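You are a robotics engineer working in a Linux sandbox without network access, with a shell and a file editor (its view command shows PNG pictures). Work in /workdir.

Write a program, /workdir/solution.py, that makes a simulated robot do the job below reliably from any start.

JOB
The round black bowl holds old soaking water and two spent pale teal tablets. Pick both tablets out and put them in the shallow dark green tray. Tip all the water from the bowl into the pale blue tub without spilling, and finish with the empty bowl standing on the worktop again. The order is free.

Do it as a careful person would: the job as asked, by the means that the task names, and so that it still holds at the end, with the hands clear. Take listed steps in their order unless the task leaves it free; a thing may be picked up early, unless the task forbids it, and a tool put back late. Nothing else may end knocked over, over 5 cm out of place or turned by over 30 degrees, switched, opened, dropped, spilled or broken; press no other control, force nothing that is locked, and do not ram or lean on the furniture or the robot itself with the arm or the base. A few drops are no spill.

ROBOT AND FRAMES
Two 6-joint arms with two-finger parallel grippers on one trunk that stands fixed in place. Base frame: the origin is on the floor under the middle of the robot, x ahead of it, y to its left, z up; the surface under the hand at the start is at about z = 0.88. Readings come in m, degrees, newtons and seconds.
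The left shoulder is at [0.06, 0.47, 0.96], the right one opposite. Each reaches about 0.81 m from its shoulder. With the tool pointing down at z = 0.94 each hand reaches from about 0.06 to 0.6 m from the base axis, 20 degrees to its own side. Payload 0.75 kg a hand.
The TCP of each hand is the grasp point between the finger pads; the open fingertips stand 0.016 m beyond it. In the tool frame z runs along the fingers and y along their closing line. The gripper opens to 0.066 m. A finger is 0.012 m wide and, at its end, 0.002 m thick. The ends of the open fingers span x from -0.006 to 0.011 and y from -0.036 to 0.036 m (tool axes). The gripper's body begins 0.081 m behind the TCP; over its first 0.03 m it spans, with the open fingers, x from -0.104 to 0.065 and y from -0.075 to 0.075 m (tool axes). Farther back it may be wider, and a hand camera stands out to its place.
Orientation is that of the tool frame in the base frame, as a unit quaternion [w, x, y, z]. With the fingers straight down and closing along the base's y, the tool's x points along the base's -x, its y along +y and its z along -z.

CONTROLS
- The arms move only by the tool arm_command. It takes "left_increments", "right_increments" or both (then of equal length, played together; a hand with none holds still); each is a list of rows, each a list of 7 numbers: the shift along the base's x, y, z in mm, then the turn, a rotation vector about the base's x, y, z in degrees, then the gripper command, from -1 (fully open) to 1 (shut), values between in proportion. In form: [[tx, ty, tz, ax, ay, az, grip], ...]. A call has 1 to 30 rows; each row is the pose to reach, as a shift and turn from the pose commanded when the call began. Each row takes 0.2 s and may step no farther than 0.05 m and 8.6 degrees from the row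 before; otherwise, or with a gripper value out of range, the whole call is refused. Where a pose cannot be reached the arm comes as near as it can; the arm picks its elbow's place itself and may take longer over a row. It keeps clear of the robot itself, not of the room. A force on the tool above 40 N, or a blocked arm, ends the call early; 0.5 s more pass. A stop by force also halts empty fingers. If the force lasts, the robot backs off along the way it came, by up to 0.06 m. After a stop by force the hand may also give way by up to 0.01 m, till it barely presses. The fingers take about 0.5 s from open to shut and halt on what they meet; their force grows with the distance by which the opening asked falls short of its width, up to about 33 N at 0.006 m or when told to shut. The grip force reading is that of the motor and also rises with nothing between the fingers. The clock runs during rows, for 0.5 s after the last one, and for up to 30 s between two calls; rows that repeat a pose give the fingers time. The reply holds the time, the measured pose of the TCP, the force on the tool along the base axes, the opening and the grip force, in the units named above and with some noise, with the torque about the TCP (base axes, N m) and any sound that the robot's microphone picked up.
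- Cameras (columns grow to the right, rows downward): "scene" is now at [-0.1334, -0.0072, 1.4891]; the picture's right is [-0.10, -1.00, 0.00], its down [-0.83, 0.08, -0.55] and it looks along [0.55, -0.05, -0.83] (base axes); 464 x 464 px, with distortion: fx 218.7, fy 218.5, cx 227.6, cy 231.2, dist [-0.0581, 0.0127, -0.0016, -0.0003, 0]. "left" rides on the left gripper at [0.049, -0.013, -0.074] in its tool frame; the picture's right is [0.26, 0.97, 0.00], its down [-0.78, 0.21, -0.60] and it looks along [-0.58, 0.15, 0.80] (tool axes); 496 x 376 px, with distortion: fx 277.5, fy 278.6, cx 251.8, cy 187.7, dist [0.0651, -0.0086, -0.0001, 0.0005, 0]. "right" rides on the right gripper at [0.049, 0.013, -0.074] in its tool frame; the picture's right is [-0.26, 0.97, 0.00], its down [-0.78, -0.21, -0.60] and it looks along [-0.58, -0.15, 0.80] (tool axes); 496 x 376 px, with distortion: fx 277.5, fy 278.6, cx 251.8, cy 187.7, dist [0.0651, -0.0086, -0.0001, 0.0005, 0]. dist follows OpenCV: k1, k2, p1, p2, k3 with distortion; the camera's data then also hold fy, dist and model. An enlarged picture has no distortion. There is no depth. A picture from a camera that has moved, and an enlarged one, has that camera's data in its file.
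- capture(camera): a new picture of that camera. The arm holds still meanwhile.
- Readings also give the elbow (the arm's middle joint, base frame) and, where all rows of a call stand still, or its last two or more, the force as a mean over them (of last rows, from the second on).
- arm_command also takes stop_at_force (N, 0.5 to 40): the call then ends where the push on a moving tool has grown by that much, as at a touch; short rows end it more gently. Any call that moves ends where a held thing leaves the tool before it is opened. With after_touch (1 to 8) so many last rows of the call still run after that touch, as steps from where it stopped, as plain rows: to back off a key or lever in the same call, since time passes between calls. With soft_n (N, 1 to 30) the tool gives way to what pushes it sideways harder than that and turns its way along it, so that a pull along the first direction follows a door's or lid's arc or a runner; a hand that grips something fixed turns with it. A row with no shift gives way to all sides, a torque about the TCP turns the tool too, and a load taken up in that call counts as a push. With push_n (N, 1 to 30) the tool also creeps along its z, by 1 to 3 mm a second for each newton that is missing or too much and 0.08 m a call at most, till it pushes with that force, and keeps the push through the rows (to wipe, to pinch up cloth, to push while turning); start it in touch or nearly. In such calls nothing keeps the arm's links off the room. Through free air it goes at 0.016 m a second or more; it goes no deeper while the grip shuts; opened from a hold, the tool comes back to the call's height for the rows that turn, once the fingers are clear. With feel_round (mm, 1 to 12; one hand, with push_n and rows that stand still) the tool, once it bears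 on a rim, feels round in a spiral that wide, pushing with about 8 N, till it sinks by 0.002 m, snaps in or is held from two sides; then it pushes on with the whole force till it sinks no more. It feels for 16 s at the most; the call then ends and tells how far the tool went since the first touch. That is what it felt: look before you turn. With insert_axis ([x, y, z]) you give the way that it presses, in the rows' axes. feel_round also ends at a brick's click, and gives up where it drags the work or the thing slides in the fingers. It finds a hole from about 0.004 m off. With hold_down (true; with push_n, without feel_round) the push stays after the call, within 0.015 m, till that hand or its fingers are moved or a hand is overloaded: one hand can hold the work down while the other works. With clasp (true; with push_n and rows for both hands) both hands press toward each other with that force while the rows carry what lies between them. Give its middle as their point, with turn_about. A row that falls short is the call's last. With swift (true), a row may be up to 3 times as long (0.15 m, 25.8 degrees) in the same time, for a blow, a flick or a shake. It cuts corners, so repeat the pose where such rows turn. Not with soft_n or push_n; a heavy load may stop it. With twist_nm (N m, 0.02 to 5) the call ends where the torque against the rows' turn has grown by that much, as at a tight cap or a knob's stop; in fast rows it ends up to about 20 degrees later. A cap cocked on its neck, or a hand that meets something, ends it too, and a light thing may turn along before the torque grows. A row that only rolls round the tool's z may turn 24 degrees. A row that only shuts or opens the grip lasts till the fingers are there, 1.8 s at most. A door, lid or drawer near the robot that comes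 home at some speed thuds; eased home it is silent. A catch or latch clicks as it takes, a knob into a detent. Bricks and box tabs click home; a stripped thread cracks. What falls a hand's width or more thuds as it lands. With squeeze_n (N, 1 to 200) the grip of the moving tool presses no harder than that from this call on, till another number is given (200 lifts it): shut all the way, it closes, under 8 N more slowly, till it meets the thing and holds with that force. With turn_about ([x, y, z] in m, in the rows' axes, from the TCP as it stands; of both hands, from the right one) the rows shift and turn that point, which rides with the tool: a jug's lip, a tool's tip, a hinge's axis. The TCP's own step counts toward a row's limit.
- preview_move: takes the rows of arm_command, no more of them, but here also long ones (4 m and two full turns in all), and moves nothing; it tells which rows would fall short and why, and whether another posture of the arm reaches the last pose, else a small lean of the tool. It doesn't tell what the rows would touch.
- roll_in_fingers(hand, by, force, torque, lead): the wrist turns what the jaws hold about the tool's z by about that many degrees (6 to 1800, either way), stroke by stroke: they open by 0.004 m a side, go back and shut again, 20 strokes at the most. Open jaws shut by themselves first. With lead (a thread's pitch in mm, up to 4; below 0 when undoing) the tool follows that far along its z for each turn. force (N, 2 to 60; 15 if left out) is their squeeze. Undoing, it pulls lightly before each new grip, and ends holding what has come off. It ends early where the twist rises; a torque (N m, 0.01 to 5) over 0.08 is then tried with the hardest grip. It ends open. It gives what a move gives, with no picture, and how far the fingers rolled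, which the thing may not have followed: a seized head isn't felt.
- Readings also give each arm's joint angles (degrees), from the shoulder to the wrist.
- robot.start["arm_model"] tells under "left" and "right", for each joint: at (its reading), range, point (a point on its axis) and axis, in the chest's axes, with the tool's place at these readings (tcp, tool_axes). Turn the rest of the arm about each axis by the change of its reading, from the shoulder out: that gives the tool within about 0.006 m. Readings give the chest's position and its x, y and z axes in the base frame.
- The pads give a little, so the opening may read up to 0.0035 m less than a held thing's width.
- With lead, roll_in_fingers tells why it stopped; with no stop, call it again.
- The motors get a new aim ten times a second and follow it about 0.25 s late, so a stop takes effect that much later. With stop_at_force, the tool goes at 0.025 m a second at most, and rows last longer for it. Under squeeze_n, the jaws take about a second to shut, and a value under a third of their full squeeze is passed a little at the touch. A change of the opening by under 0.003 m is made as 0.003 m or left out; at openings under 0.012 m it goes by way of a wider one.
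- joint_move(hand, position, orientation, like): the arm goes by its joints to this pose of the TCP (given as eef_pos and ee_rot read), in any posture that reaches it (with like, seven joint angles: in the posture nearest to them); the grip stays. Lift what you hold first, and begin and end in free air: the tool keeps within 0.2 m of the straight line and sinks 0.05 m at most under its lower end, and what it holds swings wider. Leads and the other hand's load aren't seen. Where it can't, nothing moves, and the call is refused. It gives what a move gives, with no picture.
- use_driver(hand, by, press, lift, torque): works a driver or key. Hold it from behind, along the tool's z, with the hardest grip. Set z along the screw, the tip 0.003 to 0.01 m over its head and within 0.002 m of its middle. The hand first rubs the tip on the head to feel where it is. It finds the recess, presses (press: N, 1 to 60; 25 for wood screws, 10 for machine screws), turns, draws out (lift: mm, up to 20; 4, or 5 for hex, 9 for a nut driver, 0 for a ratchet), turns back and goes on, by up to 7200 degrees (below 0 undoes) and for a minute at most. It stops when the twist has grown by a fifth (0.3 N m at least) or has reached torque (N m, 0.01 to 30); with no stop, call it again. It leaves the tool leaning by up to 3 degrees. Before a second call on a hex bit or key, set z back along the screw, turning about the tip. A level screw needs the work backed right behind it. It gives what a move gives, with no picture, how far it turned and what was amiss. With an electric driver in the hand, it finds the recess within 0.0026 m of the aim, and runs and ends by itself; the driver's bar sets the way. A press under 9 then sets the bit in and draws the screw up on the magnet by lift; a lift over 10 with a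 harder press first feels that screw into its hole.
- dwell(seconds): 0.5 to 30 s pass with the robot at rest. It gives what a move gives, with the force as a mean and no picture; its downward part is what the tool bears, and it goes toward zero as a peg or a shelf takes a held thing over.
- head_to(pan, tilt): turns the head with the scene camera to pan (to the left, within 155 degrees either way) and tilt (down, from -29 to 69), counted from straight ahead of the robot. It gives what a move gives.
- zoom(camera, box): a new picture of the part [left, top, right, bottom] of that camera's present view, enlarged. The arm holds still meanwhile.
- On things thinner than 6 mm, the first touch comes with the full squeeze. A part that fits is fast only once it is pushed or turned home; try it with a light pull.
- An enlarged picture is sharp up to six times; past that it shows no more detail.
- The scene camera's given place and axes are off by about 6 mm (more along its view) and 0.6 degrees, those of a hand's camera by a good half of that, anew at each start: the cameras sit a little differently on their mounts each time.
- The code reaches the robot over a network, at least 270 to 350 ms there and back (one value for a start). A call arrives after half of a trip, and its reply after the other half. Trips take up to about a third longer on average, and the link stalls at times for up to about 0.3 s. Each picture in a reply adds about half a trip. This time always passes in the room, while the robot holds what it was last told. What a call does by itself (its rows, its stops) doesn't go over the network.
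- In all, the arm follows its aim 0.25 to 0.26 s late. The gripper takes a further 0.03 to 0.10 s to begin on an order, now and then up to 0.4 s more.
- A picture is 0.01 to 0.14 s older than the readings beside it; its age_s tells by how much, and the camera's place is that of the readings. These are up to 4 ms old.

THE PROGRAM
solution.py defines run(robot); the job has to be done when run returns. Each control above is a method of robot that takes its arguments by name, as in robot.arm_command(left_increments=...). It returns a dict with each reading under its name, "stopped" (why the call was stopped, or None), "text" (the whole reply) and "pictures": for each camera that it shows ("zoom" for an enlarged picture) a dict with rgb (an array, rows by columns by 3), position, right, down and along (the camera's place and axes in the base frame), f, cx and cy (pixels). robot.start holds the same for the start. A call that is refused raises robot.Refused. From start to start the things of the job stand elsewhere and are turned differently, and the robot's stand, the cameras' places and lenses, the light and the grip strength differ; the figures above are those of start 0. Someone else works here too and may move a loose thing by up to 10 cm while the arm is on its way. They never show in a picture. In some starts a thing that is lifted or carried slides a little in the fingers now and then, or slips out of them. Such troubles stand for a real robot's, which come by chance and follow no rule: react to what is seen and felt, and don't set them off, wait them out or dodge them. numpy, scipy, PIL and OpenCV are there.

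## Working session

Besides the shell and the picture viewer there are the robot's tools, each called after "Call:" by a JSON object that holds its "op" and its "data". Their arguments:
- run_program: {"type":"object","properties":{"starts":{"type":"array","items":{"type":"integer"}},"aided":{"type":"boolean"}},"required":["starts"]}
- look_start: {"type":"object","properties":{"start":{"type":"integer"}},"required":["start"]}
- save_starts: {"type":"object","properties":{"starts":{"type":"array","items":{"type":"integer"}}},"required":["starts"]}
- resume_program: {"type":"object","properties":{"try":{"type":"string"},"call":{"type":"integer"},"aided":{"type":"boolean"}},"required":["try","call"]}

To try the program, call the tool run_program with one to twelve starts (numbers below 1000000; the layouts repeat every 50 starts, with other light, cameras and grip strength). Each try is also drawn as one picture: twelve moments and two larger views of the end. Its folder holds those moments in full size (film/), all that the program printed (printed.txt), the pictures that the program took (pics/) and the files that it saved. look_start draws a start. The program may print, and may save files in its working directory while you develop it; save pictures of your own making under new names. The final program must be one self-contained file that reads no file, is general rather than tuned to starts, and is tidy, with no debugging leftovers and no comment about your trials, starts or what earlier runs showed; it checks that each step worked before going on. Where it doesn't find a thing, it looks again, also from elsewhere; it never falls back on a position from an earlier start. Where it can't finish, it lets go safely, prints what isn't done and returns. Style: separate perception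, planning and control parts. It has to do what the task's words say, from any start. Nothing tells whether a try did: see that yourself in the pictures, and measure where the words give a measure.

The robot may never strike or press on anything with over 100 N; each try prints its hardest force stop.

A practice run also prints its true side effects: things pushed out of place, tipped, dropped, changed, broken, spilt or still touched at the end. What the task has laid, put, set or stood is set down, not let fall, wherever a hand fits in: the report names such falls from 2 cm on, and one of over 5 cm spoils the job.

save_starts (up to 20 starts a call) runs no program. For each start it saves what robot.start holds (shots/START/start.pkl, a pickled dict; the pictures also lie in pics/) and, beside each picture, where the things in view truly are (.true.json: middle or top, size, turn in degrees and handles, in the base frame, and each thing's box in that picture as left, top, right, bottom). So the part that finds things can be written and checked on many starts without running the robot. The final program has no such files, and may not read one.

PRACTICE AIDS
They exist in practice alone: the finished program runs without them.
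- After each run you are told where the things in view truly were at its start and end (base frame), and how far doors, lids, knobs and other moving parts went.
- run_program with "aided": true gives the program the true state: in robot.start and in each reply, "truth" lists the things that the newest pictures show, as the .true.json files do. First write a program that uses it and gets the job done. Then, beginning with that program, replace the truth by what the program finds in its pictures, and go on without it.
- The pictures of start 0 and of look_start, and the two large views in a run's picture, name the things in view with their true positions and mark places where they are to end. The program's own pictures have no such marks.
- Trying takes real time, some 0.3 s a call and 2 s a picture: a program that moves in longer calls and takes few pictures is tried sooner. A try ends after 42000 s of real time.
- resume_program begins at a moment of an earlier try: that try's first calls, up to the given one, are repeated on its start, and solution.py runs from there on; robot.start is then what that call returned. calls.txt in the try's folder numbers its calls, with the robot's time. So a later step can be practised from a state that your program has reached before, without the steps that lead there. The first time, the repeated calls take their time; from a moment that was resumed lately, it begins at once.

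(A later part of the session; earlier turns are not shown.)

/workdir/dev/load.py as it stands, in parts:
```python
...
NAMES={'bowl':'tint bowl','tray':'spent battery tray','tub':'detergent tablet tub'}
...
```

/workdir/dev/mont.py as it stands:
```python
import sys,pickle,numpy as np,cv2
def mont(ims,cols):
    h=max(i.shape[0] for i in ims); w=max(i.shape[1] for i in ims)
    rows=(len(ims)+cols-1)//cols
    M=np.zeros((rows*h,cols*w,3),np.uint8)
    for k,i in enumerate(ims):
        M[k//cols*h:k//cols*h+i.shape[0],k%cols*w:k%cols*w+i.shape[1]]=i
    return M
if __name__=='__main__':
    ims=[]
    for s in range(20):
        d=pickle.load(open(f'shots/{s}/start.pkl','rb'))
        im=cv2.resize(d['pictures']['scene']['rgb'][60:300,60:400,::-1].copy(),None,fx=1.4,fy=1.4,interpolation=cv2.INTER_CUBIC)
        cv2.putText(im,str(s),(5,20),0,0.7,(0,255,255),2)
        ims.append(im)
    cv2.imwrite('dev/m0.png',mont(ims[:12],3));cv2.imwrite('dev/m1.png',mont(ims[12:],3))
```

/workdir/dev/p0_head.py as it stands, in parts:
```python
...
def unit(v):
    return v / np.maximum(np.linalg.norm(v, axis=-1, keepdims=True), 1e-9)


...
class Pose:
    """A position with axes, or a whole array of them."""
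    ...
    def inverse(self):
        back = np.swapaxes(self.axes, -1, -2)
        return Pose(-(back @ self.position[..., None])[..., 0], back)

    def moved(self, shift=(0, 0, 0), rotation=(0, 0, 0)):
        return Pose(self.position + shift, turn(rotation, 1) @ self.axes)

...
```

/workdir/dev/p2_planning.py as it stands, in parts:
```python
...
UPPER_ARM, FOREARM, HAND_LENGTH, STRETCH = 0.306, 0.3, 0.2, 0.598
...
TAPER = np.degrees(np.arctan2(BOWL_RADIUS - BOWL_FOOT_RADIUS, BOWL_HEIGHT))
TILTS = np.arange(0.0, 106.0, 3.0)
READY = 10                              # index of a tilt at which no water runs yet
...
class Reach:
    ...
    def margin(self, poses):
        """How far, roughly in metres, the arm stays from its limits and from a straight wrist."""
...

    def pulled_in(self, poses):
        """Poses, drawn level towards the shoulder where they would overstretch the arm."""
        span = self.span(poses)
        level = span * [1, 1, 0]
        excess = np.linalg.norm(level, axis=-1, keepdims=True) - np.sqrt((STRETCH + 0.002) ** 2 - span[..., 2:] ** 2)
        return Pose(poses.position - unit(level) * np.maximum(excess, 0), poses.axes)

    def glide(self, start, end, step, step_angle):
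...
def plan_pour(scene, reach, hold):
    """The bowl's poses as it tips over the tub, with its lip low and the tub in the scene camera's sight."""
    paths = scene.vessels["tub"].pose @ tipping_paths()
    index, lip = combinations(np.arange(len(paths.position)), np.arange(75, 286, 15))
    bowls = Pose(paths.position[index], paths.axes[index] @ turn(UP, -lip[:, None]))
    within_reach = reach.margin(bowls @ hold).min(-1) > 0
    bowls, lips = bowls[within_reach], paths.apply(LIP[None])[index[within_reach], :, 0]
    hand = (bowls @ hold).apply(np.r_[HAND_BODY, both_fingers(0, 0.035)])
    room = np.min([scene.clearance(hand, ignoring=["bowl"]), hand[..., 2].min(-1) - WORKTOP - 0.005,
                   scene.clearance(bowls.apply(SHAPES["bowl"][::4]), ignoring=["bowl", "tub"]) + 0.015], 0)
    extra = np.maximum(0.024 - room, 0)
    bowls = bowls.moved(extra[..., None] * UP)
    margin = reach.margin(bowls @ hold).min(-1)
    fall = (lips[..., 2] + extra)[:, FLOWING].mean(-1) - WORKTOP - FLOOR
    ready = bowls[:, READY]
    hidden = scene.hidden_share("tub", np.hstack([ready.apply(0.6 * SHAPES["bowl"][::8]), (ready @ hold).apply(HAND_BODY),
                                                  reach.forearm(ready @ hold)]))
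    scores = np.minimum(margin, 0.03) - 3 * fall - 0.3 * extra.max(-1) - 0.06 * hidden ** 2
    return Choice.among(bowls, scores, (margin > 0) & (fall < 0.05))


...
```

```bash
cd /workdir/dev; cat p1_perception.py
```

```text
# ---------------------------------------------------------------------------------- perception

class Grid:
    """A raster over the work area: rows run along x and columns along y."""

    def __init__(self, step, low=(0.16, -0.5), high=(0.8, 0.5)):
        self.step, self.low = step, np.array(low)
        self.xy = np.stack(np.meshgrid(*[np.arange(a, b, step) for a, b in zip(low, high)], indexing="ij"), -1)

    def at(self, z):
        return np.dstack([self.xy, np.full(self.xy.shape[:2], z)])

    def cells(self, points):
        return np.rint((points[..., :2] - self.low) / self.step).astype(np.int32)

    def lookup(self, image, points):
        cells = self.cells(points)
        return image[np.clip(cells[..., 0], 0, image.shape[0] - 1), np.clip(cells[..., 1], 0, image.shape[1] - 1)]


FINE, COARSE = Grid(0.001), Grid(0.004)
MIDDLE = (np.abs(COARSE.xy - [0.42, 0]) < [0.12, 0.35]).all(-1)     # mostly bare worktop
WITHIN_REACH = (COARSE.xy[..., 0] < 0.73) & (np.abs(COARSE.xy[..., 1]) < 0.42)


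class View:
    """A picture together with the camera that took it."""

    def __init__(self, picture):
        self.rgb = picture["rgb"].astype(np.float32)
        u, _, vt = np.linalg.svd(np.array([picture["right"], picture["down"], picture["along"]]).T)
        self.pose = Pose(np.array(picture["position"], float), u @ vt)
        self.lens = np.array([[picture["f"], 0, picture["cx"]],
                              [0, picture.get("fy", picture["f"]), picture["cy"]], [0, 0, 1.0]])
        self.dist = np.array(picture.get("dist", np.zeros(5)), float)
        self.open = np.ones(self.rgb.shape[:2], bool)

    def seen_from(self, pose):
        view = copy.copy(self)
        view.pose = pose
        return view

    def blinded(self, bodies):
        """The view with what lies behind some convex bodies left out of account."""
        view = copy.copy(self)
        covered = np.any([silhouette(self, body) for body in bodies], 0)
        view.open = ~ndimage.binary_dilation(covered, iterations=4)
        return view

    def project(self, points):
        local = (points - self.pose.position) @ self.pose.axes
        depth = np.maximum(local[..., 2], 1e-4)
        x, y = local[..., 0] / depth, local[..., 1] / depth
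        r2 = np.minimum(x * x + y * y, 3.0)
        k1, k2, p1, p2, k3 = self.dist
        gain = 1 + r2 * (k1 + r2 * (k2 + r2 * k3))
        bent = np.stack([x * gain + 2 * p1 * x * y + p2 * (r2 + 2 * x * x),
                         y * gain + 2 * p2 * x * y + p1 * (r2 + 2 * y * y)], -1)
        pixels = bent * self.lens[[0, 1], [0, 1]] + self.lens[:2, 2]
        return np.where((r2 < 3.0)[..., None], pixels, -1e3)

    def rays(self, pixels):
        flat = cv2.undistortPoints(np.asarray(pixels, float).reshape(-1, 1, 2), self.lens, self.dist)[:, 0]
        return np.c_[flat, np.ones(len(flat))] @ self.pose.axes.T

    def on_level(self, pixels, z):
        rays = self.rays(pixels)
        return self.pose.position + rays * ((z - self.pose.position[2]) / rays[:, 2:])

    def from_above(self, image, points):
        """Resamples an image of this view on a raster of points; what is out of view is 0."""
        pixels = self.project(points).astype(np.float32)
        return cv2.remap(image, pixels[..., 0], pixels[..., 1], cv2.INTER_LINEAR)

    def balance(self, bare):
        """Derives colour measures that are relative to the bare worktop, given as a mask on COARSE."""
        samples = self.from_above(self.rgb, COARSE.at(WORKTOP))[bare]
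        samples = samples[samples.min(1) > 0]
        if len(samples) < 50:
            samples = self.rgb.reshape(-1, 3)
        level = samples.mean(1)
        grey = np.median(samples[level >= 0.5 * np.percentile(level, 90)], 0)
        smooth = cv2.GaussianBlur(self.rgb, (0, 0), 1.2)
        red, green, blue = np.moveaxis(np.log((smooth + 2) / (grey + 2)), -1, 0)
        self.light, self.greenness, self.blueness = (red + green + blue) / 3, green - red, blue - green
        self.glare = smooth.max(2) > 248
        self.brightness = (self.rgb / grey).mean(2)
        self.teal = (self.rgb / grey) @ np.float32([-1, 0.5, 0.5])
        return self

    def likeness(self, name):
        """How well each pixel's colour suits a thing, from 0 to 1."""
        def above(value, low, high):
            return np.clip((value - low) / (high - low), 0, 1)

        light, green, blue = self.light, self.greenness, self.blueness
        if name == "bowl":
            return above(-light, 0.4, 0.7) * above(blue - green, -0.17, -0.09)
        if name == "tray":
            return above(green - blue, 0.08, 0.17) * above(green, 0.05, 0.11) * above(-light, -0.15, 0.05)
        if name == "tub":
            return np.maximum(above(green + blue, 0.06, 0.14) * above(blue, -0.02, 0.03), self.glare) * above(light, -0.3, -0.05)
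        if name == "tablet":
            return above(green, 0.12, 0.22) * above(blue, -0.04, 0.01) * above(light, -0.9, -0.5)
        tint = np.maximum(np.abs(green), np.maximum(np.abs(blue), np.abs(green + blue)))
        return ((tint < 0.08) & (light > -0.55) & (light < 0.45) & ~self.glare).astype(np.float32)


def ring(radius, z, count=48):
    angles = np.linspace(0, 2 * np.pi, count, endpoint=False)
    return np.c_[radius * np.cos(angles), radius * np.sin(angles), np.full(count, z)]


def rounded_box(length, width, z, corner=0.012):
    points = ring(corner, z, 24) @ turn(UP, 7.5).T
    points[:, :2] += np.sign(points[:, :2]) * [length / 2 - corner, width / 2 - corner]
    return points


SHAPES = {"bowl": np.r_[ring(BOWL_FOOT_RADIUS, 0), ring(BOWL_RADIUS, BOWL_HEIGHT)],
          "tablet": np.r_[ring(TABLET_RADIUS, 0, 24), ring(TABLET_RADIUS, TABLET_HEIGHT, 24)],
          **{name: np.r_[rounded_box(a - 0.004, b - 0.004, 0.005), rounded_box(a, b, h)]
             for name, (a, b, h) in BOX_SIZES.items()}}


@dataclass(eq=False)
class Thing:
    name: str
    foot: np.ndarray        # the middle of its underside
    yaw: float = 0.0
    support: float = 0.0    # the share of its outline that the picture bore out

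    @property
    def pose(self):
        return Pose(self.foot, turn(UP, self.yaw))

    @property
    def points(self):
        return self.pose.apply(SHAPES[self.name])

    @property
    def height(self):
        return SHAPES[self.name][:, 2].max()

    def distance(self, point):
        return np.linalg.norm(point[..., :2] - self.foot[:2], axis=-1)

    def outside_by(self, points):
        """Level distance of points from the rim: negative within it."""
        if self.name not in BOX_SIZES:
            return self.distance(points) - SHAPES[self.name][:, 0].max()
        beyond = np.abs(self.pose.inverse().apply(points)[..., :2]) - np.array(BOX_SIZES[self.name][:2]) / 2 + 0.012
        return np.linalg.norm(np.maximum(beyond, 0), axis=-1) + np.minimum(beyond.max(-1), 0) - 0.012


def outline_weights(pixels, spacing):
    """Evenly spaced samples of a convex outline, as blends of its corners, and their outward normals."""
    hull = cv2.convexHull(pixels.astype(np.float32), returnPoints=False)[:, 0]
    edges = pixels[np.roll(hull, -1)] - pixels[hull]
    lengths = np.maximum(np.linalg.norm(edges, axis=1), 1e-6)
    starts = np.cumsum(lengths) - lengths
    along = np.arange(0, lengths.sum(), max(spacing, lengths.sum() / 300))
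    edge = np.searchsorted(starts, along, side="right") - 1
    share = (along - starts[edge]) / lengths[edge]
    weights = np.zeros((len(along), len(pixels)))
    weights[np.arange(len(along)), hull[edge]] = 1 - share
    weights[np.arange(len(along)), np.roll(hull, -1)[edge]] += share
    normals = unit(edges[edge] @ np.array([[0.0, -1.0], [1.0, 0.0]]))
    outward = np.sign(((weights @ pixels - pixels.mean(0)) * normals).sum(1, keepdims=True))
    return weights, normals * outward


def fit_outlines(view, image, bodies, start, reaches, contrast, prior):
    """Fits convex bodies to the places where an image falls off from their inside to their outside.

    bodies(values) gives a list of point sets; prior is how far each value may be expected to stray.
    Returns the values and the share of the outline in sight that lies on such an edge.
    """
    values, support, image = np.array(start, float), 0.0, np.where(view.open, image, np.nan)
    for reach in reaches:
        samples = [outline_weights(view.project(body), 2.0) for body in bodies(values)]
        normals = np.vstack([normal for _, normal in samples])

        def outline(v):
            return view.project(np.vstack([w @ body for (w, _), body in zip(samples, bodies(v))]))

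        steps = np.arange(-reach - 3, reach + 3.1, 0.5)
        lines = outline(values)[:, None] + normals[:, None] * steps[:, None]
        profile = ndimage.map_coordinates(image, [lines[..., 1], lines[..., 0]], order=1, cval=np.nan)
        fall = np.nan_to_num(-ndimage.gaussian_filter1d(profile, 2.0, axis=1, order=1))[:, 5:-5]
        rows, peak = np.arange(len(fall)), fall[:, 1:-1].argmax(1) + 1
        before, best, after = fall[rows, peak - 1], fall[rows, peak], fall[rows, peak + 1]
        found = (best > contrast / 8) & (best >= np.maximum(before, after))
        if found.sum() < 8:
            return values, 0.0
        offset = steps[peak + 5] + 0.25 * (before - after) / np.minimum(before - 2 * best + after, -1e-9)
        edges = outline(values) + normals * np.where(found, offset, 0)[:, None]

        def misfit(v):
            return np.r_[((outline(v) - edges) * normals).sum(1)[found], (v - start) / prior]

        values = least_squares(misfit, values, loss="cauchy", f_scale=max(0.7, reach / 6), x_scale=prior).x
        in_sight = np.isfinite(profile).all(1).sum()
        support = (np.abs(misfit(values)[:found.sum()]) < 2.0).sum() / max(in_sight, found.sum(), 0.6 * len(found))
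    return values, support


def fit_thing(view, guess, slack):
    """Refines where a thing stands, given a guess that is good to about slack."""
    image, contrast = {"bowl": (-view.brightness, 0.1), "tablet": (cv2.GaussianBlur(view.teal, (0, 0), 0.8), 0.05)
                       }.get(guess.name) or (view.likeness(guess.name), 0.3)
    reach = np.clip(slack * view.lens[0, 0] / np.linalg.norm(guess.foot - view.pose.position), 3, 30)

    def placed(values, support=0.0):
        return Thing(guess.name, np.array([*values[:2], guess.foot[2]]), values[2], support)

    prior = np.array([0.02, 0.02, 20.0 if guess.name in BOX_SIZES else 0.01])
    return placed(*fit_outlines(view, image, lambda v: [placed(v).points], [*guess.foot[:2], guess.yaw],
                                (reach, max(reach / 2, 3), 3), contrast, prior))


def silhouette(view, points):
    mask = np.zeros(view.rgb.shape[:2], np.uint8)
    cv2.fillConvexPoly(mask, cv2.convexHull(np.rint(view.project(points)).astype(np.int32)), 1)
    return mask > 0


def disc(radius, step):
    size = 2 * int(radius / step) + 1
    return cv2.getStructuringElement(cv2.MORPH_ELLIPSE, (size, size)).astype(np.float32)


def blobs(view, name, grid, z, radius, allowed=True, count=3):
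    """The places, best first, where a patch of a thing's colour and size stands out."""
    top = view.from_above(view.likeness(name) * view.open, grid.at(z))
    inner, middle, outer = [disc(radius * scale, grid.step) for scale in (0.9, 1.35, 1.8)]
    sums = [cv2.filter2D(top, -1, kernel, borderType=cv2.BORDER_CONSTANT) for kernel in (inner, middle, outer)]
    score = (sums[0] / inner.sum() - 0.8 * (sums[2] - sums[1]) / (outer.sum() - middle.sum())) * allowed
    places = []
    while len(places) < count and score.max() > 0.25:
        places.append(grid.xy[np.unravel_index(score.argmax(), score.shape)])
        score[np.linalg.norm(grid.xy - places[-1], axis=-1) < 1.5 * radius] = 0
    return places


def find_vessel(view, name, near=None):
    """The bowl, tray or tub in a view, optionally not far from where it was; None if it doesn't show."""
    likeness = view.likeness(name)
    allowed = WITHIN_REACH if near is None else near.distance(COARSE.xy) < 0.15

    def filling(thing):
        mask = silhouette(view, thing.points) & view.open
        return likeness[mask].mean() if mask.any() else 0.0

    found = [] if near is None else [fit_thing(view, near, 0.008)]
    middle = WORKTOP + SHAPES[name][:, 2].max() * 0.55
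    shifts = np.stack(combinations(*[np.arange(-0.024, 0.025, 0.008)] * 2, [0]), -1)
    yaws = [0] if name == "bowl" else range(0, 180, 10)
    for place in blobs(view, name, COARSE, middle, 0.05 if name == "bowl" else 0.06, allowed):
        guess = max((Thing(name, np.array([*place, WORKTOP]), yaw) for yaw in yaws), key=filling)
        guess = max((Thing(name, guess.foot + shift, guess.yaw) for shift in shifts), key=filling)
        if filling(guess) > 0.4:
            guess = fit_thing(view, guess, 0.015)
            found += [fit_thing(view, Thing(name, guess.foot, guess.yaw + yaw), 0.008) for yaw in (0, 90)[:len(yaws)]]
    found = [thing for thing in found if thing.support > 0.45 and filling(thing) > 0.5]
    return max(found, key=lambda thing: thing.support * filling(thing), default=None)


def has_left(view, vessel):
    """Whether bare worktop shows where a vessel is thought to stand."""
    inside = ndimage.binary_erosion(silhouette(view, vessel.points), iterations=2)
    bare = ndimage.binary_opening((view.likeness("worktop") > view.likeness(vessel.name)) & inside & view.open)
    return bare.sum() > 0.015 * inside.sum()


def find_tablets(view, region, z):
    """The tablets, two at most, that lie at height z in a region given as a mask on COARSE."""
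    if not region.any():
        return []
    grid = Grid(0.0015, COARSE.xy[region].min(0) - 0.025, COARSE.xy[region].max(0) + 0.025)
    tablets = []
    for place in blobs(view, "tablet", grid, z + 0.7 * TABLET_HEIGHT, TABLET_RADIUS, COARSE.lookup(region, grid.xy), 4):
        tablet = fit_thing(view, Thing("tablet", np.array([*place, z])), 0.005)
        if tablet.support > 0.45 and all(tablet.distance(other.foot) > TABLET_RADIUS for other in tablets):
            tablets.append(tablet)
    return tablets[:2]


def speckle(view):
    """The worktop's grain as seen from above on FINE, and the mask of where it shows."""
    points = FINE.at(WORKTOP)
    level = np.log(view.from_above(view.brightness, points) + 0.04)
    grain = cv2.GaussianBlur(level, (0, 0), 1.0) - cv2.GaussianBlur(level, (0, 0), 3.5)
    plain = (view.from_above(view.likeness("worktop"), points) > 0.5) & (np.abs(grain) < 0.14)
    plain = cv2.erode(cv2.medianBlur(plain.astype(np.uint8), 3), np.ones((7, 7), np.uint8)) > 0
    return np.clip(grain, -0.06, 0.06) * plain, plain


class WorktopMap:
    """What the scene camera tells of the worktop: its grain, and where it is bare."""

    def __init__(self, views):
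        self.eye = views[0].pose.position
        self.grain = np.zeros(FINE.xy.shape[:2], np.float32)
        plain = np.zeros(self.grain.shape, bool)
        for view in views:
            grain, shows = speckle(view)
            self.grain[shows & ~plain] = grain[shows & ~plain]
            plain |= shows
        energy = cv2.cornerMinEigenVal(cv2.GaussianBlur(self.grain, (0, 0), 1.0), 15)
        speckled = plain & (energy > 0.3 * np.median(energy[plain & COARSE.lookup(MIDDLE, FINE.xy)]))
        patches, _ = ndimage.label(ndimage.binary_opening(FINE.lookup(speckled, COARSE.xy), np.ones((3, 3))))
        self.bare = patches == 1 + np.bincount(patches.ravel(), minlength=2)[1:].argmax()

    def covered(self, points):
        """The spots of the worktop that points hide from the scene camera."""
        sight = points - self.eye
        return self.eye + sight * (WORKTOP - self.eye[2]) / sight[..., 2:]

    def free(self, vessels):
        """Where on COARSE nothing but the vessels stands on the worktop."""
        hidden = np.zeros(self.bare.shape, np.uint8)
        for vessel in vessels:
            cv2.fillConvexPoly(hidden, cv2.convexHull(COARSE.cells(self.covered(vessel.points))[:, ::-1].copy()), 1)
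        free = self.bare | ndimage.binary_dilation(hidden, iterations=3)
        return ~ndimage.binary_opening(np.pad(~free, 2, constant_values=True), np.ones((4, 4)))[2:-2, 2:-2]

    def clutter_heights(self, free):
        """The most that whatever stands beyond the free worktop can rise above it, on COARSE."""
        clutter = ~free & (COARSE.xy[..., 0] > np.percentile(COARSE.xy[free][:, 0], 15))
        heights, standing = np.zeros(free.shape), clutter.copy()
        for height in np.arange(0, 0.1, 0.005):
            standing &= COARSE.lookup(clutter, self.covered(COARSE.at(WORKTOP + height)))
            heights += 0.005 * standing
        return ndimage.maximum_filter(heights, 5)

    def matches(self, view, reach, half=14):
        """Pixels of a view and the points of the map whose grain they show."""
        grain, plain = speckle(view)
        cover = cv2.blur(plain.astype(np.float32), (2 * half + 1,) * 2, borderType=cv2.BORDER_CONSTANT)
        cells = np.argwhere(cover[half:-half:10, half:-half:10] > 0.75) * 10 + half
        cells = cells[np.argsort(np.linalg.norm(FINE.xy[tuple(cells.T)] - view.pose.position[:2], axis=1))[:600]]
        padded, span = np.pad(self.grain, reach + half), 2 * (reach + half) + 1
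        pairs = []
        for i, j in cells[::max(1, len(cells) // 200)]:
            patch = grain[i - half:i + half + 1, j - half:j + half + 1]
            score = cv2.matchTemplate(padded[i:i + span, j:j + span], patch, cv2.TM_CCORR_NORMED)
            a, b = np.unravel_index(score.argmax(), score.shape)
            if score[a, b] > 0.4 and 0 < min(a, b) and max(a, b) < 2 * reach:
                finer = [0.5 * (low - high) / min(low - 2 * peak + high, -1e-9)
                         for low, peak, high in (score[a - 1:a + 2, b], score[a, b - 1:b + 2])]
                pairs.append([*FINE.xy[i, j], *(FINE.xy[i, j] + (np.array([a, b]) + finer - reach) * FINE.step)])
        pairs = np.reshape(pairs, (-1, 2, 2))
        return pairs[:, 0], pairs[:, 1]

    def locate(self, view):
        """The view with its camera's true pose, or None if too little of the worktop shows."""
        for reach in (45, 10, 4):
            seen, mapped = self.matches(view.balance(self.bare), reach)
            if len(seen) < 12:
                return None
            if reach > 10:
                _, agree = cv2.estimateAffine2D(seen * 1000, mapped * 1000, ransacReprojThreshold=2.5)
                seen, mapped = seen[agree[:, 0] > 0], mapped[agree[:, 0] > 0]
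                if len(seen) < 8:
                    return None
            pixels = view.project(np.c_[seen, np.full(len(seen), WORKTOP)])

            def corrected(change):
                return view.seen_from(view.pose.moved(change[:3] / 1000, change[3:]))

            def misfit(change):
                miss = (corrected(change).on_level(pixels, WORKTOP)[:, :2] - mapped) * 1000
                return np.r_[miss.ravel(), change * [0.02, 0.02, 0.02, 0.05, 0.05, 0.05]]

            fit = least_squares(misfit, np.zeros(6), loss="cauchy", f_scale=1.0 if reach > 10 else 0.4)
            view = corrected(fit.x)
        close = np.linalg.norm(fit.fun[:-6].reshape(-1, 2), axis=1) < 0.8
        spread = np.sqrt(np.linalg.eigvalsh(np.cov(mapped[close].T))) if close.sum() >= 25 else [0.0]
        return view.balance(self.bare) if min(spread) > 0.015 else None


def calibrate_mount(view, nominal, gap):
    """The hand camera's pose in the tool frame, from the outline of the fingers, and the support for it."""
    def fingers(change):
        correction = nominal @ nominal.moved(change[:3], change[3:]).inverse()
        return [correction.apply(finger_points(gap, side, (0, 0.035))) for side in (-1, 1)]

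    prior = np.array([0.004, 0.004, 0.004, 0.1, 0.1, 0.1])
    change, support = fit_outlines(view.seen_from(nominal), -view.brightness, fingers, np.zeros(6),
                                   (30, 14, 6, 3), 0.12, prior)
    return nominal.moved(change[:3], change[3:]), support


def range_error(view, bowl):
    """The shift of a camera, in its own axes, that gives the bowl its known size."""
    def body(values):
        return [SHAPES["bowl"] * values[2] + [*values[:2], WORKTOP]]

    (x, y, scale), support = fit_outlines(view, -view.brightness, body, [*bowl.foot[:2], 1.0], (8, 4, 3), 0.1,
                                          np.array([0.02, 0.02, 0.1]))
    if support < 0.6 or abs(scale - 1) > 0.06:
        return np.zeros(3)
    return (view.pose.position - [x, y, WORKTOP]) @ view.pose.axes * (1 / scale - 1)
```

```bash
cd /workdir/dev; cat t31.py; echo ----; cat t32.py; echo ----; cat load.py; echo ---; cat kin.py; echo ---; cat mkres.py; cat s_pour.py; cat dev_log.py; nproc; free -g
```

```text
from load import *
P=tipping_paths()
for i in range(7):
    lip=P[i].apply(LIP[None])[:,0]; print(i*15,(lip[0,:2]*1000).round(),((lip[16::2,2]-FLOOR)*1000).round().astype(int))
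class W:
    eye=np.array([-.13,0,1.49]); covered=WorktopMap.covered
    def free(s,v): return np.ones(COARSE.xy.shape[:2],bool)
    def clutter_heights(s,f): return np.zeros(f.shape)
for x,y in [(.29,-.08),(.29,-.21),(.39,-.14),(.49,-.08),(.49,-.21),(.39,0),(.55,-.12),(.39,-.3)]:
    o=[]
    for yaw in range(0,180,15):
        S=Scene({'tub':Thing('tub',np.array([x,y,WORKTOP]),yaw)},W())
        r=[]
        for h in HANDS:
            c=max([plan_pour(S,Reach(h),pinch(*p)) for p in PINCHES],key=lambda c:c.score)
            r.append('--' if c.pose is None else '%d'%((c.pose.apply(LIP[None]*0+ring(BOWL_RADIUS,BOWL_HEIGHT))[...,2].min(-1)[FLOWING].mean()-.885)*1000))
        o.append('/'.join(r))
    print(x,y,*o,flush=True)
----
from load import *
L=run_log('012_start3'); print([(j['range']) for j in L['start']['arm_model']['right']['joints']] if 'joints' in L['start']['arm_model']['right'] else L['start']['arm_model']['right'].keys())
def parts(self,poses):
    def angle(sine, cosine): return np.degrees(np.arctan2(sine.sum(-1), cosine.sum(-1)))
    x, y, z = np.moveaxis(self.twist.T @ poses.axes, -1, 0); span = self.span(poses)
    length, side, elbow = np.linalg.norm(span, axis=-1), unit(np.cross(UP, span)), self.elbow(span)
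    forearm = unit(span - elbow); hinge = unit(np.cross(forearm, z))
    return length,elbow[...,2],angle(np.cross(forearm, z) * hinge, forearm * z),angle(z * side, z * np.cross(side, forearm)), angle(-x * hinge, y * hinge)
R=Reach('right')
for x,y,yaw,k in [(.39,-.14,45,12),(.49,-.08,45,12),(.39,-.14,30,12)]:
  path=(Thing('tub',np.array([x,y,WORKTOP]),yaw).pose@tipping_paths())[k]; print(x,y,yaw)
  for p in [(1,30),(-1,30),(1,-20),(-1,-20),(1,0)]:
    for lip in (90,135,180,225,270):
        b=Pose(path.position,path.axes@turn(UP,-lip)); t=b@pinch(*p); l,e,bend,sw,ro=parts(R,t)
        if (x,yaw)==(.39,45) or bend.min()>15: print(p,lip,'len %.2f-%.2f bend %.0f-%.0f'%(l.min(),l.max(),bend.min(),bend.max()),'sw',sw[::7].round().astype(int),'roll',ro[::7].round().astype(int),'low %.0f'%((t.apply(HAND_BODY)[...,2].min()-.88)*1000))
----
import sys,time,pickle,glob,json,os
from mont import mont
for f in ['p0_head.py','p1_perception.py','p2_planning.py','p3_control.py']:
    if os.path.exists('/workdir/dev/'+f): exec(compile(open('/workdir/dev/'+f).read(),f,'exec'))
np.set_printoptions(suppress=True,linewidth=200,precision=4)
NAMES={'bowl':'tint bowl','tray':'spent battery tray','tub':'detergent tablet tub'}
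def gam(i,g=0.7): return (255*(i/255.)**g).astype('uint8')
def show(view,bodies,g=.7):
    im=np.ascontiguousarray(gam(view.rgb[...,::-1],g))
    for b in bodies: cv2.polylines(im,[cv2.convexHull(np.rint(view.project(b)*16).astype(np.int32))],True,(0,0,255),1,cv2.LINE_AA,4)
    return im

DS=['1','4','6','9','15','18','53','58','61','64']
def run_log(tag): return pickle.load(open(sorted(glob.glob(f'/workdir/runs/*{tag}/log.pkl'))[-1],'rb'))
def pic(L,i): return list(L['log'][i-1][2]['pictures'].values())[0]
def fpic(tag,n):
    f=glob.glob(sorted(glob.glob(f'/workdir/runs/*{tag}'))[-1]+f'/pics/{n:03d}_*.png')[0]
    return dict(json.load(open(f[:-4]+'.json')),rgb=cv2.imread(f)[...,::-1].copy())
---
from lib import *
class Kin:
    def __init__(s,start,h):
        m=start['arm_model'][h]; idx=[0,1,3,4,5,6]; s.idx=idx
        s.q0=np.radians(m['at'])[idx]; s.lim=np.radians(m['range'])[idx]
        s.pt=np.array(m['point'])[idx]+[0,0,0.96]; a=np.array(m['axis'])[idx]; s.ax=a/np.linalg.norm(a,axis=1)[:,None]
        s.tcp=np.array(m['tcp'])+[0,0,.96]; u,_,vt=np.linalg.svd(np.array(m['tool_axes']).T); s.R0=u@vt
    def fk(s,q):
        R=np.eye(3);t=np.zeros(3);A=[];P=[]
        for a,p,d in zip(s.ax,s.pt,q-s.q0):
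            A.append(R@a);P.append(R@p+t)
            r=Rot.from_rotvec(a*d).as_matrix(); t=t+R@(p-r@p); R=R@r
        tcp=R@s.tcp+t; A=np.array(A);P=np.array(P)
        return tcp,R@s.R0,np.r_[np.cross(A,tcp-P).T,A.T]
    def ik(s,p,R,q):
        for i in range(30):
            a,B,J=s.fk(q); e=np.r_[p-a,Rot.from_matrix(R@B.T).as_rotvec()]
            if np.abs(e).max()<1e-6:break
            q=q+np.linalg.solve(J.T@J+1e-6*np.eye(6),J.T@e)
        return q
---
# mkres.py RUN CALL snippet.py : builds solution.py = parts + dev_log + state of that run at that call + snippet (defines go(J))
import sys,pickle,glob,zlib,base64,numpy as np,io,contextlib
d=sorted(glob.glob(f'/workdir/runs/*{sys.argv[1]}'))[-1]; N=int(sys.argv[2]); L=pickle.load(open(d+'/log.pkl','rb'))
G={'__name__':'old'}; import types; m=types.ModuleType('old'); sys.modules['old']=m; G=m.__dict__
exec(compile(open(d+'/solution.py').read(),'old','exec'),G)
class End(BaseException): pass
class R:
    class Refused(Exception): pass
    start=L['start']; i=0
    def __getattr__(s,n):
        def f(**k):
            if s.i>=N: raise End
            assert L['log'][s.i][0]==n
            s.i+=1; return L['log'][s.i-1][2]
        return f
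G['LOG']=G['Logged'](R()); J=G['Job'](G['LOG'])
try:
    with contextlib.redirect_stdout(io.StringIO()): J.do()
except End: pass
P=lambda p:None if p is None else (p.position,p.axes)
last={}
for n,k,o in L['log'][:N]: last.update({a:b for a,b in o.items() if a.startswith(('left_','right_'))})
wide=[o for n,k,o in L['log'][:N] if n=='capture' and k['camera']=='scene'][-1]['pictures']['scene']
S=dict(start=L['start'],last=last,wide=wide,vessels={n:(v.foot,v.yaw) for n,v in J.scene.vessels.items()},tablets=[t.foot for t in J.scene.tablets],
  grain=J.worktop.grain.astype('float16'),bare=J.worktop.bare,eye=J.worktop.eye,offset=J.head.offset,hold=P(J.hold),carrier=J.carrier and J.carrier.hand,
  arms={a.hand:(a.reach.shift,a.reach.twist,P(a.mount),a.mount_support,a.grip,a.parked) for a in J.arms},boxes=[k['box'] for n,k,o in L['log'][:N] if n=='zoom'])
src=''.join(open(f'/workdir/dev/{f}').read() for f in ['p0_head.py','p1_perception.py','p2_planning.py','p3_control.py','dev_log.py'])
src+='\nimport zlib,base64\nS=pickle.loads(zlib.decompress(base64.b64decode(%r)))\n'%base64.b64encode(zlib.compress(pickle.dumps(S)))
src+='''
def _run(robot):
    robot.start=S['start']; J=Job(robot)
    for a in J.arms:
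        a.take(S['last']); a.reach.shift,a.reach.twist,m,a.mount_support,a.grip,a.parked=S['arms'][a.hand]; a.mount=Pose(*m)
        if a.hand==S['carrier']: J.carrier=a
    J.hold=S['hold'] and Pose(*S['hold'])
    J.worktop=WorktopMap.__new__(WorktopMap); J.worktop.__dict__.update(grain=S['grain'].astype('float32'),bare=S['bare'],eye=S['eye'])
    J.head.offset,J.head.bare=S['offset'],S['bare']; J.head.wide=J.head.corrected(S['wide'])
    J.scene=Scene({n:Thing(n,*v) for n,v in S['vessels'].items()},J.worktop); J.scene.tablets=[Thing('tablet',f) for f in S['tablets']]
    try: go(J)
    except (Trouble,robot.Refused) as e: print('trouble',e)
'''+open(sys.argv[3]).read()
open('/workdir/solution.py','w').write(src); print(len(src),S['carrier'],S['vessels'])
def go(J):
    arm=J.carrier; start=J.carried_bowl
    J.pour(arm)
    J.carry_bowl(Pose(np.array([.33,-.4,WORKTOP]),turn(UP,bearing(start.axes[:,0])-60)))
    J.robot.zoom(camera='scene',box=S['boxes'][2]); J.robot.zoom(camera='scene',box=S['boxes'][1])


import pickle
class Logged:
    def __init__(s,r): s.r=r; s.start=r.start; s.Refused=r.Refused; s.log=[]; s.notes=[]
    def __getattr__(s,n):
        def f(**k):
            o=getattr(s.r,n)(**k); s.log.append((n,k,o)); return o
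        return f
def _fmt(x):
    if isinstance(x,Thing): return '%s(%.4f %.4f y%.0f s%.2f)'%(x.name,*x.foot[:2],x.yaw,x.support)
    if isinstance(x,(list,tuple)): return '['+' '.join(map(_fmt,x))+']'
    if isinstance(x,Pose): return 'P%s yaw%.0f lean%.0f'%(x.position.round(4),bearing(-x.axes[:,0]),lean_of(x)) if x.position.ndim==1 else 'Poses'
    if isinstance(x,(float,np.ndarray)): return str(np.round(x,4))
    return type(x).__name__ if isinstance(x,(View,Arm)) else str(x)
def note(*a): LOG.notes.append((len(LOG.log),' '.join(map(_fmt,a))))
def _wrap(owner,name,after):
    g=globals(); f=g[name] if owner is None else getattr(owner,name)
    def w(*a,**k):
        try: r=f(*a,**k)
        except Trouble as e: note(name,'TROUBLE',str(e)[:150]); raise
        note(name,*after(r,*a)); return r
    if owner is None: g[name]=w
    else: setattr(owner,name,w)
_wrap(None,'find_vessel',lambda r,v,n,*a:[n,r])
_wrap(None,'find_tablets',lambda r,*a:[r])
_wrap(None,'has_left',lambda r,v,t:[t.name,bool(r)])
_wrap(None,'range_error',lambda r,*a:[r])
_wrap(Arm,'look',lambda r,s,*a:[s.hand,r[1],(s.reach.shift*1000).round(1),turn_between(np.eye(3),s.reach.twist).round(1),'mount',((s.mount.position-s.nominal.position)*1000).round(1),float(s.mount_support)])
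_wrap(Arm,'lower',lambda r,s,g,*a:[s.hand,'miss',((s.pose.position-g.position)*1000).round(1),'F',s.upward_force,g,'margin',float(s.reach.margin(g))])
_wrap(Arm,'set_gap',lambda r,s,g:[s.hand,g,'->',s.gap])
for _n in ('pick_tablet','place_tablet','take_bowl','stand_bowl','pour','check_result','survey','move_tablets','bring_bowl_nearer','anything_moved'): _wrap(Job,_n,lambda r,*a:[r])
_run=run
def run(robot):
    global LOG
    LOG=Logged(robot)
    try: _run(LOG)
    finally:
        if 'replay' not in vars(type(robot)): pickle.dump(dict(start=robot.start,log=LOG.log,notes=LOG.notes),open('log.pkl','wb'))
2
               total        used        free      shared  buff/cache   available
Mem:               3           0           3           0           0           3
Swap:              0           0           0
```

```bash
cd /workdir/dev; python3 -c "
from load import *
import pickle,glob
L=pickle.load(open('/workdir/runs/005_start1/log.pkl','rb'))
m=L['start']['arm_model']
import pprint
pprint.pprint(m['right'],width=200)
"; ls /workdir/runs; ls /workdir/shots | head -50
```

```text
{'at': [-0.05, -19.28, 0.0, 90.75, -0.12, 108.94, -0.22],
 'axis': [[0.0, 0.0, 1.0], [0.0009, 1.0, 0.0], [0.0, 0.0, 0.0], [0.0009, 1.0, 0.0], [0.9482, -0.0008, 0.3178], [0.0016, 1.0, -0.002], [-0.0072, -0.002, -1.0]],
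 'point': [[0.06, -0.47, -0.0481], [0.06, -0.47, 0.0], [0.06, -0.47, 0.0], [0.0172, -0.47, 0.3028], [0.2068, -0.4701, 0.3664], [0.3016, -0.4702, 0.3982], [0.3009, -0.4704, 0.2934]],
 'range': [[-175.0, 175.0], [-104.0, 70.0], [0.0, 0.0], [2.0, 178.0], [-175.0, 175.0], [-105.0, 126.0], [-175.0, 175.0]],
 'slides': [False, False, False, False, False, False, False],
 'tcp': [0.3003, -0.4706, 0.1984],
 'tool_axes': [[-1.0, -0.0015, 0.0064], [-0.0015, 1.0, -0.002], [-0.0064, -0.002, -1.0]]}
002_start0
003_start0
004_start0
005_start1
005_start15
005_start18
005_start4
005_start53
005_start58
005_start6
005_start61
005_start64
005_start9
006_start0
007_start0
008_start0
009_start0
010_start0
011_start0
012_start0
012_start1
012_start2
012_start3
012_start4
012_start6
013_start3
0
1
10
11
12
13
14
15
16
17
18
19
2
3
4
5
6
7
8
9
```

```bash
cd /workdir/dev; python3 - <<'E'
s=open('p2_planning.py').read()
s=s.replace('''    def pulled_in(self, poses):
        """Poses, drawn level towards the shoulder where they would overstretch the arm."""
        span = self.span(poses)
        level = span * [1, 1, 0]
        excess = np.linalg.norm(level, axis=-1, keepdims=True) - np.sqrt((STRETCH + 0.002) ** 2 - span[..., 2:] ** 2)
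        return Pose(poses.position - unit(level) * np.maximum(excess, 0), poses.axes)
''','''    def pulled_in(self, poses, stretch=STRETCH + 0.002):
        """Poses, drawn level towards the shoulder where they would stretch the arm too far."""
        span = self.span(poses)
        level = span * [1, 1, 0]
        excess = np.linalg.norm(level, axis=-1) - np.sqrt(stretch ** 2 - span[..., 2] ** 2)
        return poses.moved(-unit(level) * np.maximum(excess, 0)[..., None])
''')
s=s.replace("TILTS = np.arange(0.0, 106.0, 3.0)","TILTS = np.arange(0.0, 103.0, 3.0)")
s=s.replace('''    within_reach = reach.margin(bowls @ hold).min(-1) > 0
''','''    stretch = np.interp(TILTS, TILTS[[0, READY - 1, READY]], [0.52, 0.575, 1.0])
    bowls = reach.pulled_in(bowls @ hold, stretch) @ hold.inverse()
    within_reach = reach.margin(bowls @ hold).min(-1) > 0
''')
open('p2_planning.py','w').write(s)
E
time python3 t31.py
```

```text
0 [20.  0.] [49 42 35 29 22 20 20 20 20 20]
15 [27.  7.] [61 55 49 42 35 28 25 26 27 27]
30 [21. 12.] [67 61 54 48 42 35 28 27 27 27]
45 [11. 11.] [71 66 60 56 49 43 36 30 22 22]
60 [ 6. 10.] [74 69 63 58 52 46 39 33 26 20]
75 [ 3. 12.] [74 70 65 59 52 46 39 33 27 21]
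90 [0. 4.] [76 71 65 59 52 46 39 33 27 21]
0.29 -0.08 25/25 27/25 25/25 25/25 25/36 25/25 36/25 28/25 28/25 36/25 25/25 25/25
0.29 -0.21 --/25 --/25 --/36 --/41 --/41 --/25 --/25 --/25 --/25 --/25 --/25 48/25
0.39 -0.14 38/25 41/25 45/25 41/25 36/25 36/25 40/25 46/25 --/25 46/25 40/25 36/25
0.49 -0.08 41/25 38/25 45/28 48/37 38/28 41/25 41/25 46/25 --/25 --/25 --/25 46/25
0.49 -0.21 --/25 --/25 --/25 --/25 --/25 --/25 --/25 --/25 --/25 --/25 --/25 --/25
0.39 0 25/25 25/25 25/36 25/28 25/30 25/36 25/25 36/25 30/25 28/25 36/25 25/25
0.55 -0.12 --/25 --/36 --/37 --/28 --/36 --/25 --/25 --/25 --/25 --/25 --/25 --/26
0.39 -0.3 --/25 --/36 --/41 --/36 --/25 --/25 --/25 --/25 --/25 --/25 --/25 --/25
real	1m0.817s
user	0m59.904s
sys	0m0.951s
```

```bash
cd /workdir/dev; cat > t33.py <<'E'
from load import *
for s in range(20):
    f=glob.glob(f'/workdir/shots/{s}/pics/*scene.true.json')[0]; T=json.load(open(f))
    T=T if isinstance(T,list) else T.get('things',T)
    if s==0: print(T[0])
    o=[]
    for n,k in NAMES.items():
        t=[t for t in T if t['name']==k]
        if t: t=t[0]; p=t.get('middle') or t.get('top'); o.append('%s %.3f %.3f y%.0f'%(n,p[0],p[1],t.get('turn',t.get('turn_deg',np.nan))))
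    print(s,' | '.join(o))
E
python3 t33.py; cat t20.py
```

```text
{'name': 'cleaning tablet', 'centre': [0.317, 0.102, 0.888], 'size': [0.024, 0.024, 0.007], 'yaw': -173.0, 'tilt': 0, 'foot_top_z': [0.885, 0.892]}
from load import *
for f in DS:
    L=pickle.load(open(f'../runs/005_start{f}/log.pkl','rb')); T={t['name']:t for t in L['truth']}
    o=[]
    for key in ['all','wide']:
        v=View(L[key]).balance(MIDDLE); V={n:find_vessel(v,n) for n in VESSELS}
        o.append(' '.join('None' if t is None else '%2.0f/%3.0f/%.2f'%(1000*t.distance(np.array(T[NAMES[n]]['centre'])),(t.yaw-T[NAMES[n]]['yaw']+90)%180-90 if n!='bowl' else 0,t.support) for n,t in V.items()))
    M=WorktopMap([View(p).balance(MIDDLE) for p in L['tiles']]); S=Scene(V,M); b=V['bowl']
    S.tablets=[Thing('tablet',b.foot+UP*FLOOR+k*.016*heading(T['tint bowl']['yaw'])) for k in (1,-1)]
    t0=time.time()
    for t in S.tablets:
        for h in HANDS:
            g=plan_pick(S,Reach(h),t)
            if g.pose is None: continue
            p=plan_place(S,Reach(h),tray_spots(S),g.pose)
            o.append('%s %.1f l%.0f pl %s'%(h[0],g.score*1000,lean_of(g.pose),'---' if p.pose is None else '%.1f l%.0f'%(p.score*1000,lean_of(p.pose))))
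    t1=time.time(); S.tablets=[]
    class A: 
        def __init__(s,h): s.reach=Reach(h); s.hand=h
    J=Job.__new__(Job); J.scene=S; J.arms=[A(h) for h in HANDS]; plan=J.plan_hold(lambda r,h:plan_pour(S,r,h))
    if plan:
        a,h,b=plan; P=plan_pour(S,a.reach,h).pose; lips=P.apply(ring(BOWL_RADIUS,BOWL_HEIGHT))[...,2].min(-1)
        r=P[READY]; o.append('hid rel%.0f %.2f'%((bearing(P.axes[-1][:,2])-V['tub'].yaw+90)%180-90,S.hidden_share('tub',np.vstack([r.apply(0.6*SHAPES['bowl'][::8]),(r@h).apply(HAND_BODY),a.reach.forearm(r@h)]))))
        o.append('%s lean %.0f to %.0f lip %s'%(a.hand,lean_of(h),bearing(P.axes[-1][:,2]),((lips[[0,10,12,14,16,18,20,22,24,26,28,30,32,35]]-.885)*1000).round().astype(int)))
    print(f,*o,'%.1f %.1f'%(t1-t0,time.time()-t1),sep=' | ')Traceback (most recent call last):
  File "/workdir/dev/t33.py", line 9, in <module>
    if t: t=t[0]; p=t.get('middle') or t.get('top'); o.append('%s %.3f %.3f y%.0f'%(n,p[0],p[1],t.get('turn',t.get('turn_deg',np.nan))))
                                                                                      ~^^^
TypeError: 'NoneType' object is not subscriptable
```

```bash
cd /workdir/dev; cat > t33.py <<'E'
from load import *
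def truth(s):
    T=[]
    for f in sorted(glob.glob(f'/workdir/shots/{s}/pics/*.true.json')):
        t=json.load(open(f)); T+=t if isinstance(t,list) else t.get('things',t)
    return {n:next((t for t in T if t['name']==k),None) for n,k in NAMES.items()}
if __name__=='__main__':
  for s in range(20):
    print(s,' | '.join('%s %.3f %.3f y%.0f'%(n,*t['centre'][:2],t['yaw']) for n,t in truth(s).items() if t))
E
python3 t33.py
```

```text
0 bowl 0.333 0.104 y-173 | tray 0.547 0.082 y158 | tub 0.440 -0.108 y-45
1 bowl 0.321 0.071 y-14 | tray 0.482 0.038 y150 | tub 0.338 -0.185 y-133
2 bowl 0.342 0.138 y-24 | tray 0.514 0.119 y-67 | tub 0.388 -0.134 y1
3 bowl 0.302 0.068 y86 | tray 0.472 0.053 y-86 | tub 0.375 -0.116 y-110
4 bowl 0.396 0.170 y-155 | tray 0.639 0.063 y175 | tub 0.489 -0.125 y-136
5 bowl 0.298 0.121 y-122 | tray 0.514 0.082 y59 | tub 0.362 -0.096 y88
6 bowl 0.350 -0.029 y20 | tray 0.436 0.137 y-145 | tub 0.455 -0.208 y-174
7 bowl 0.303 0.110 y52 | tray 0.493 0.079 y14 | tub 0.384 -0.156 y-103
8 bowl 0.295 0.152 y81 | tray 0.457 0.111 y48 | tub 0.398 -0.111 y94
9 bowl 0.342 0.094 y-33 | tray 0.566 0.071 y168 | tub 0.350 -0.084 y118
10 bowl 0.386 0.106 y163 | tray 0.561 0.107 y-112 | tub 0.457 -0.150 y-141
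11 bowl 0.294 0.154 y164 | tray 0.530 0.083 y-89 | tub 0.324 -0.125 y155
12 bowl 0.334 0.135 y-87 | tray 0.510 0.037 y-133 | tub 0.382 -0.146 y-63
13 bowl 0.320 0.053 y113 | tray 0.519 0.074 y-112 | tub 0.366 -0.190 y-152
14 bowl 0.338 0.101 y171 | tray 0.504 -0.052 y-5 | tub 0.329 -0.157 y170
15 bowl 0.411 0.051 y44 | tray 0.399 0.247 y-69 | tub 0.302 -0.106 y-164
16 bowl 0.323 0.129 y130 | tray 0.494 0.064 y-76 | tub 0.335 -0.198 y72
17 bowl 0.313 0.095 y-61 | tray 0.519 0.047 y-93 | tub 0.290 -0.097 y-92
18 bowl 0.288 0.128 y-126 | tray 0.459 0.060 y85 | tub 0.321 -0.153 y-45
19 bowl 0.341 0.098 y-106 | tray 0.518 0.093 y173 | tub 0.301 -0.161 y-127
```

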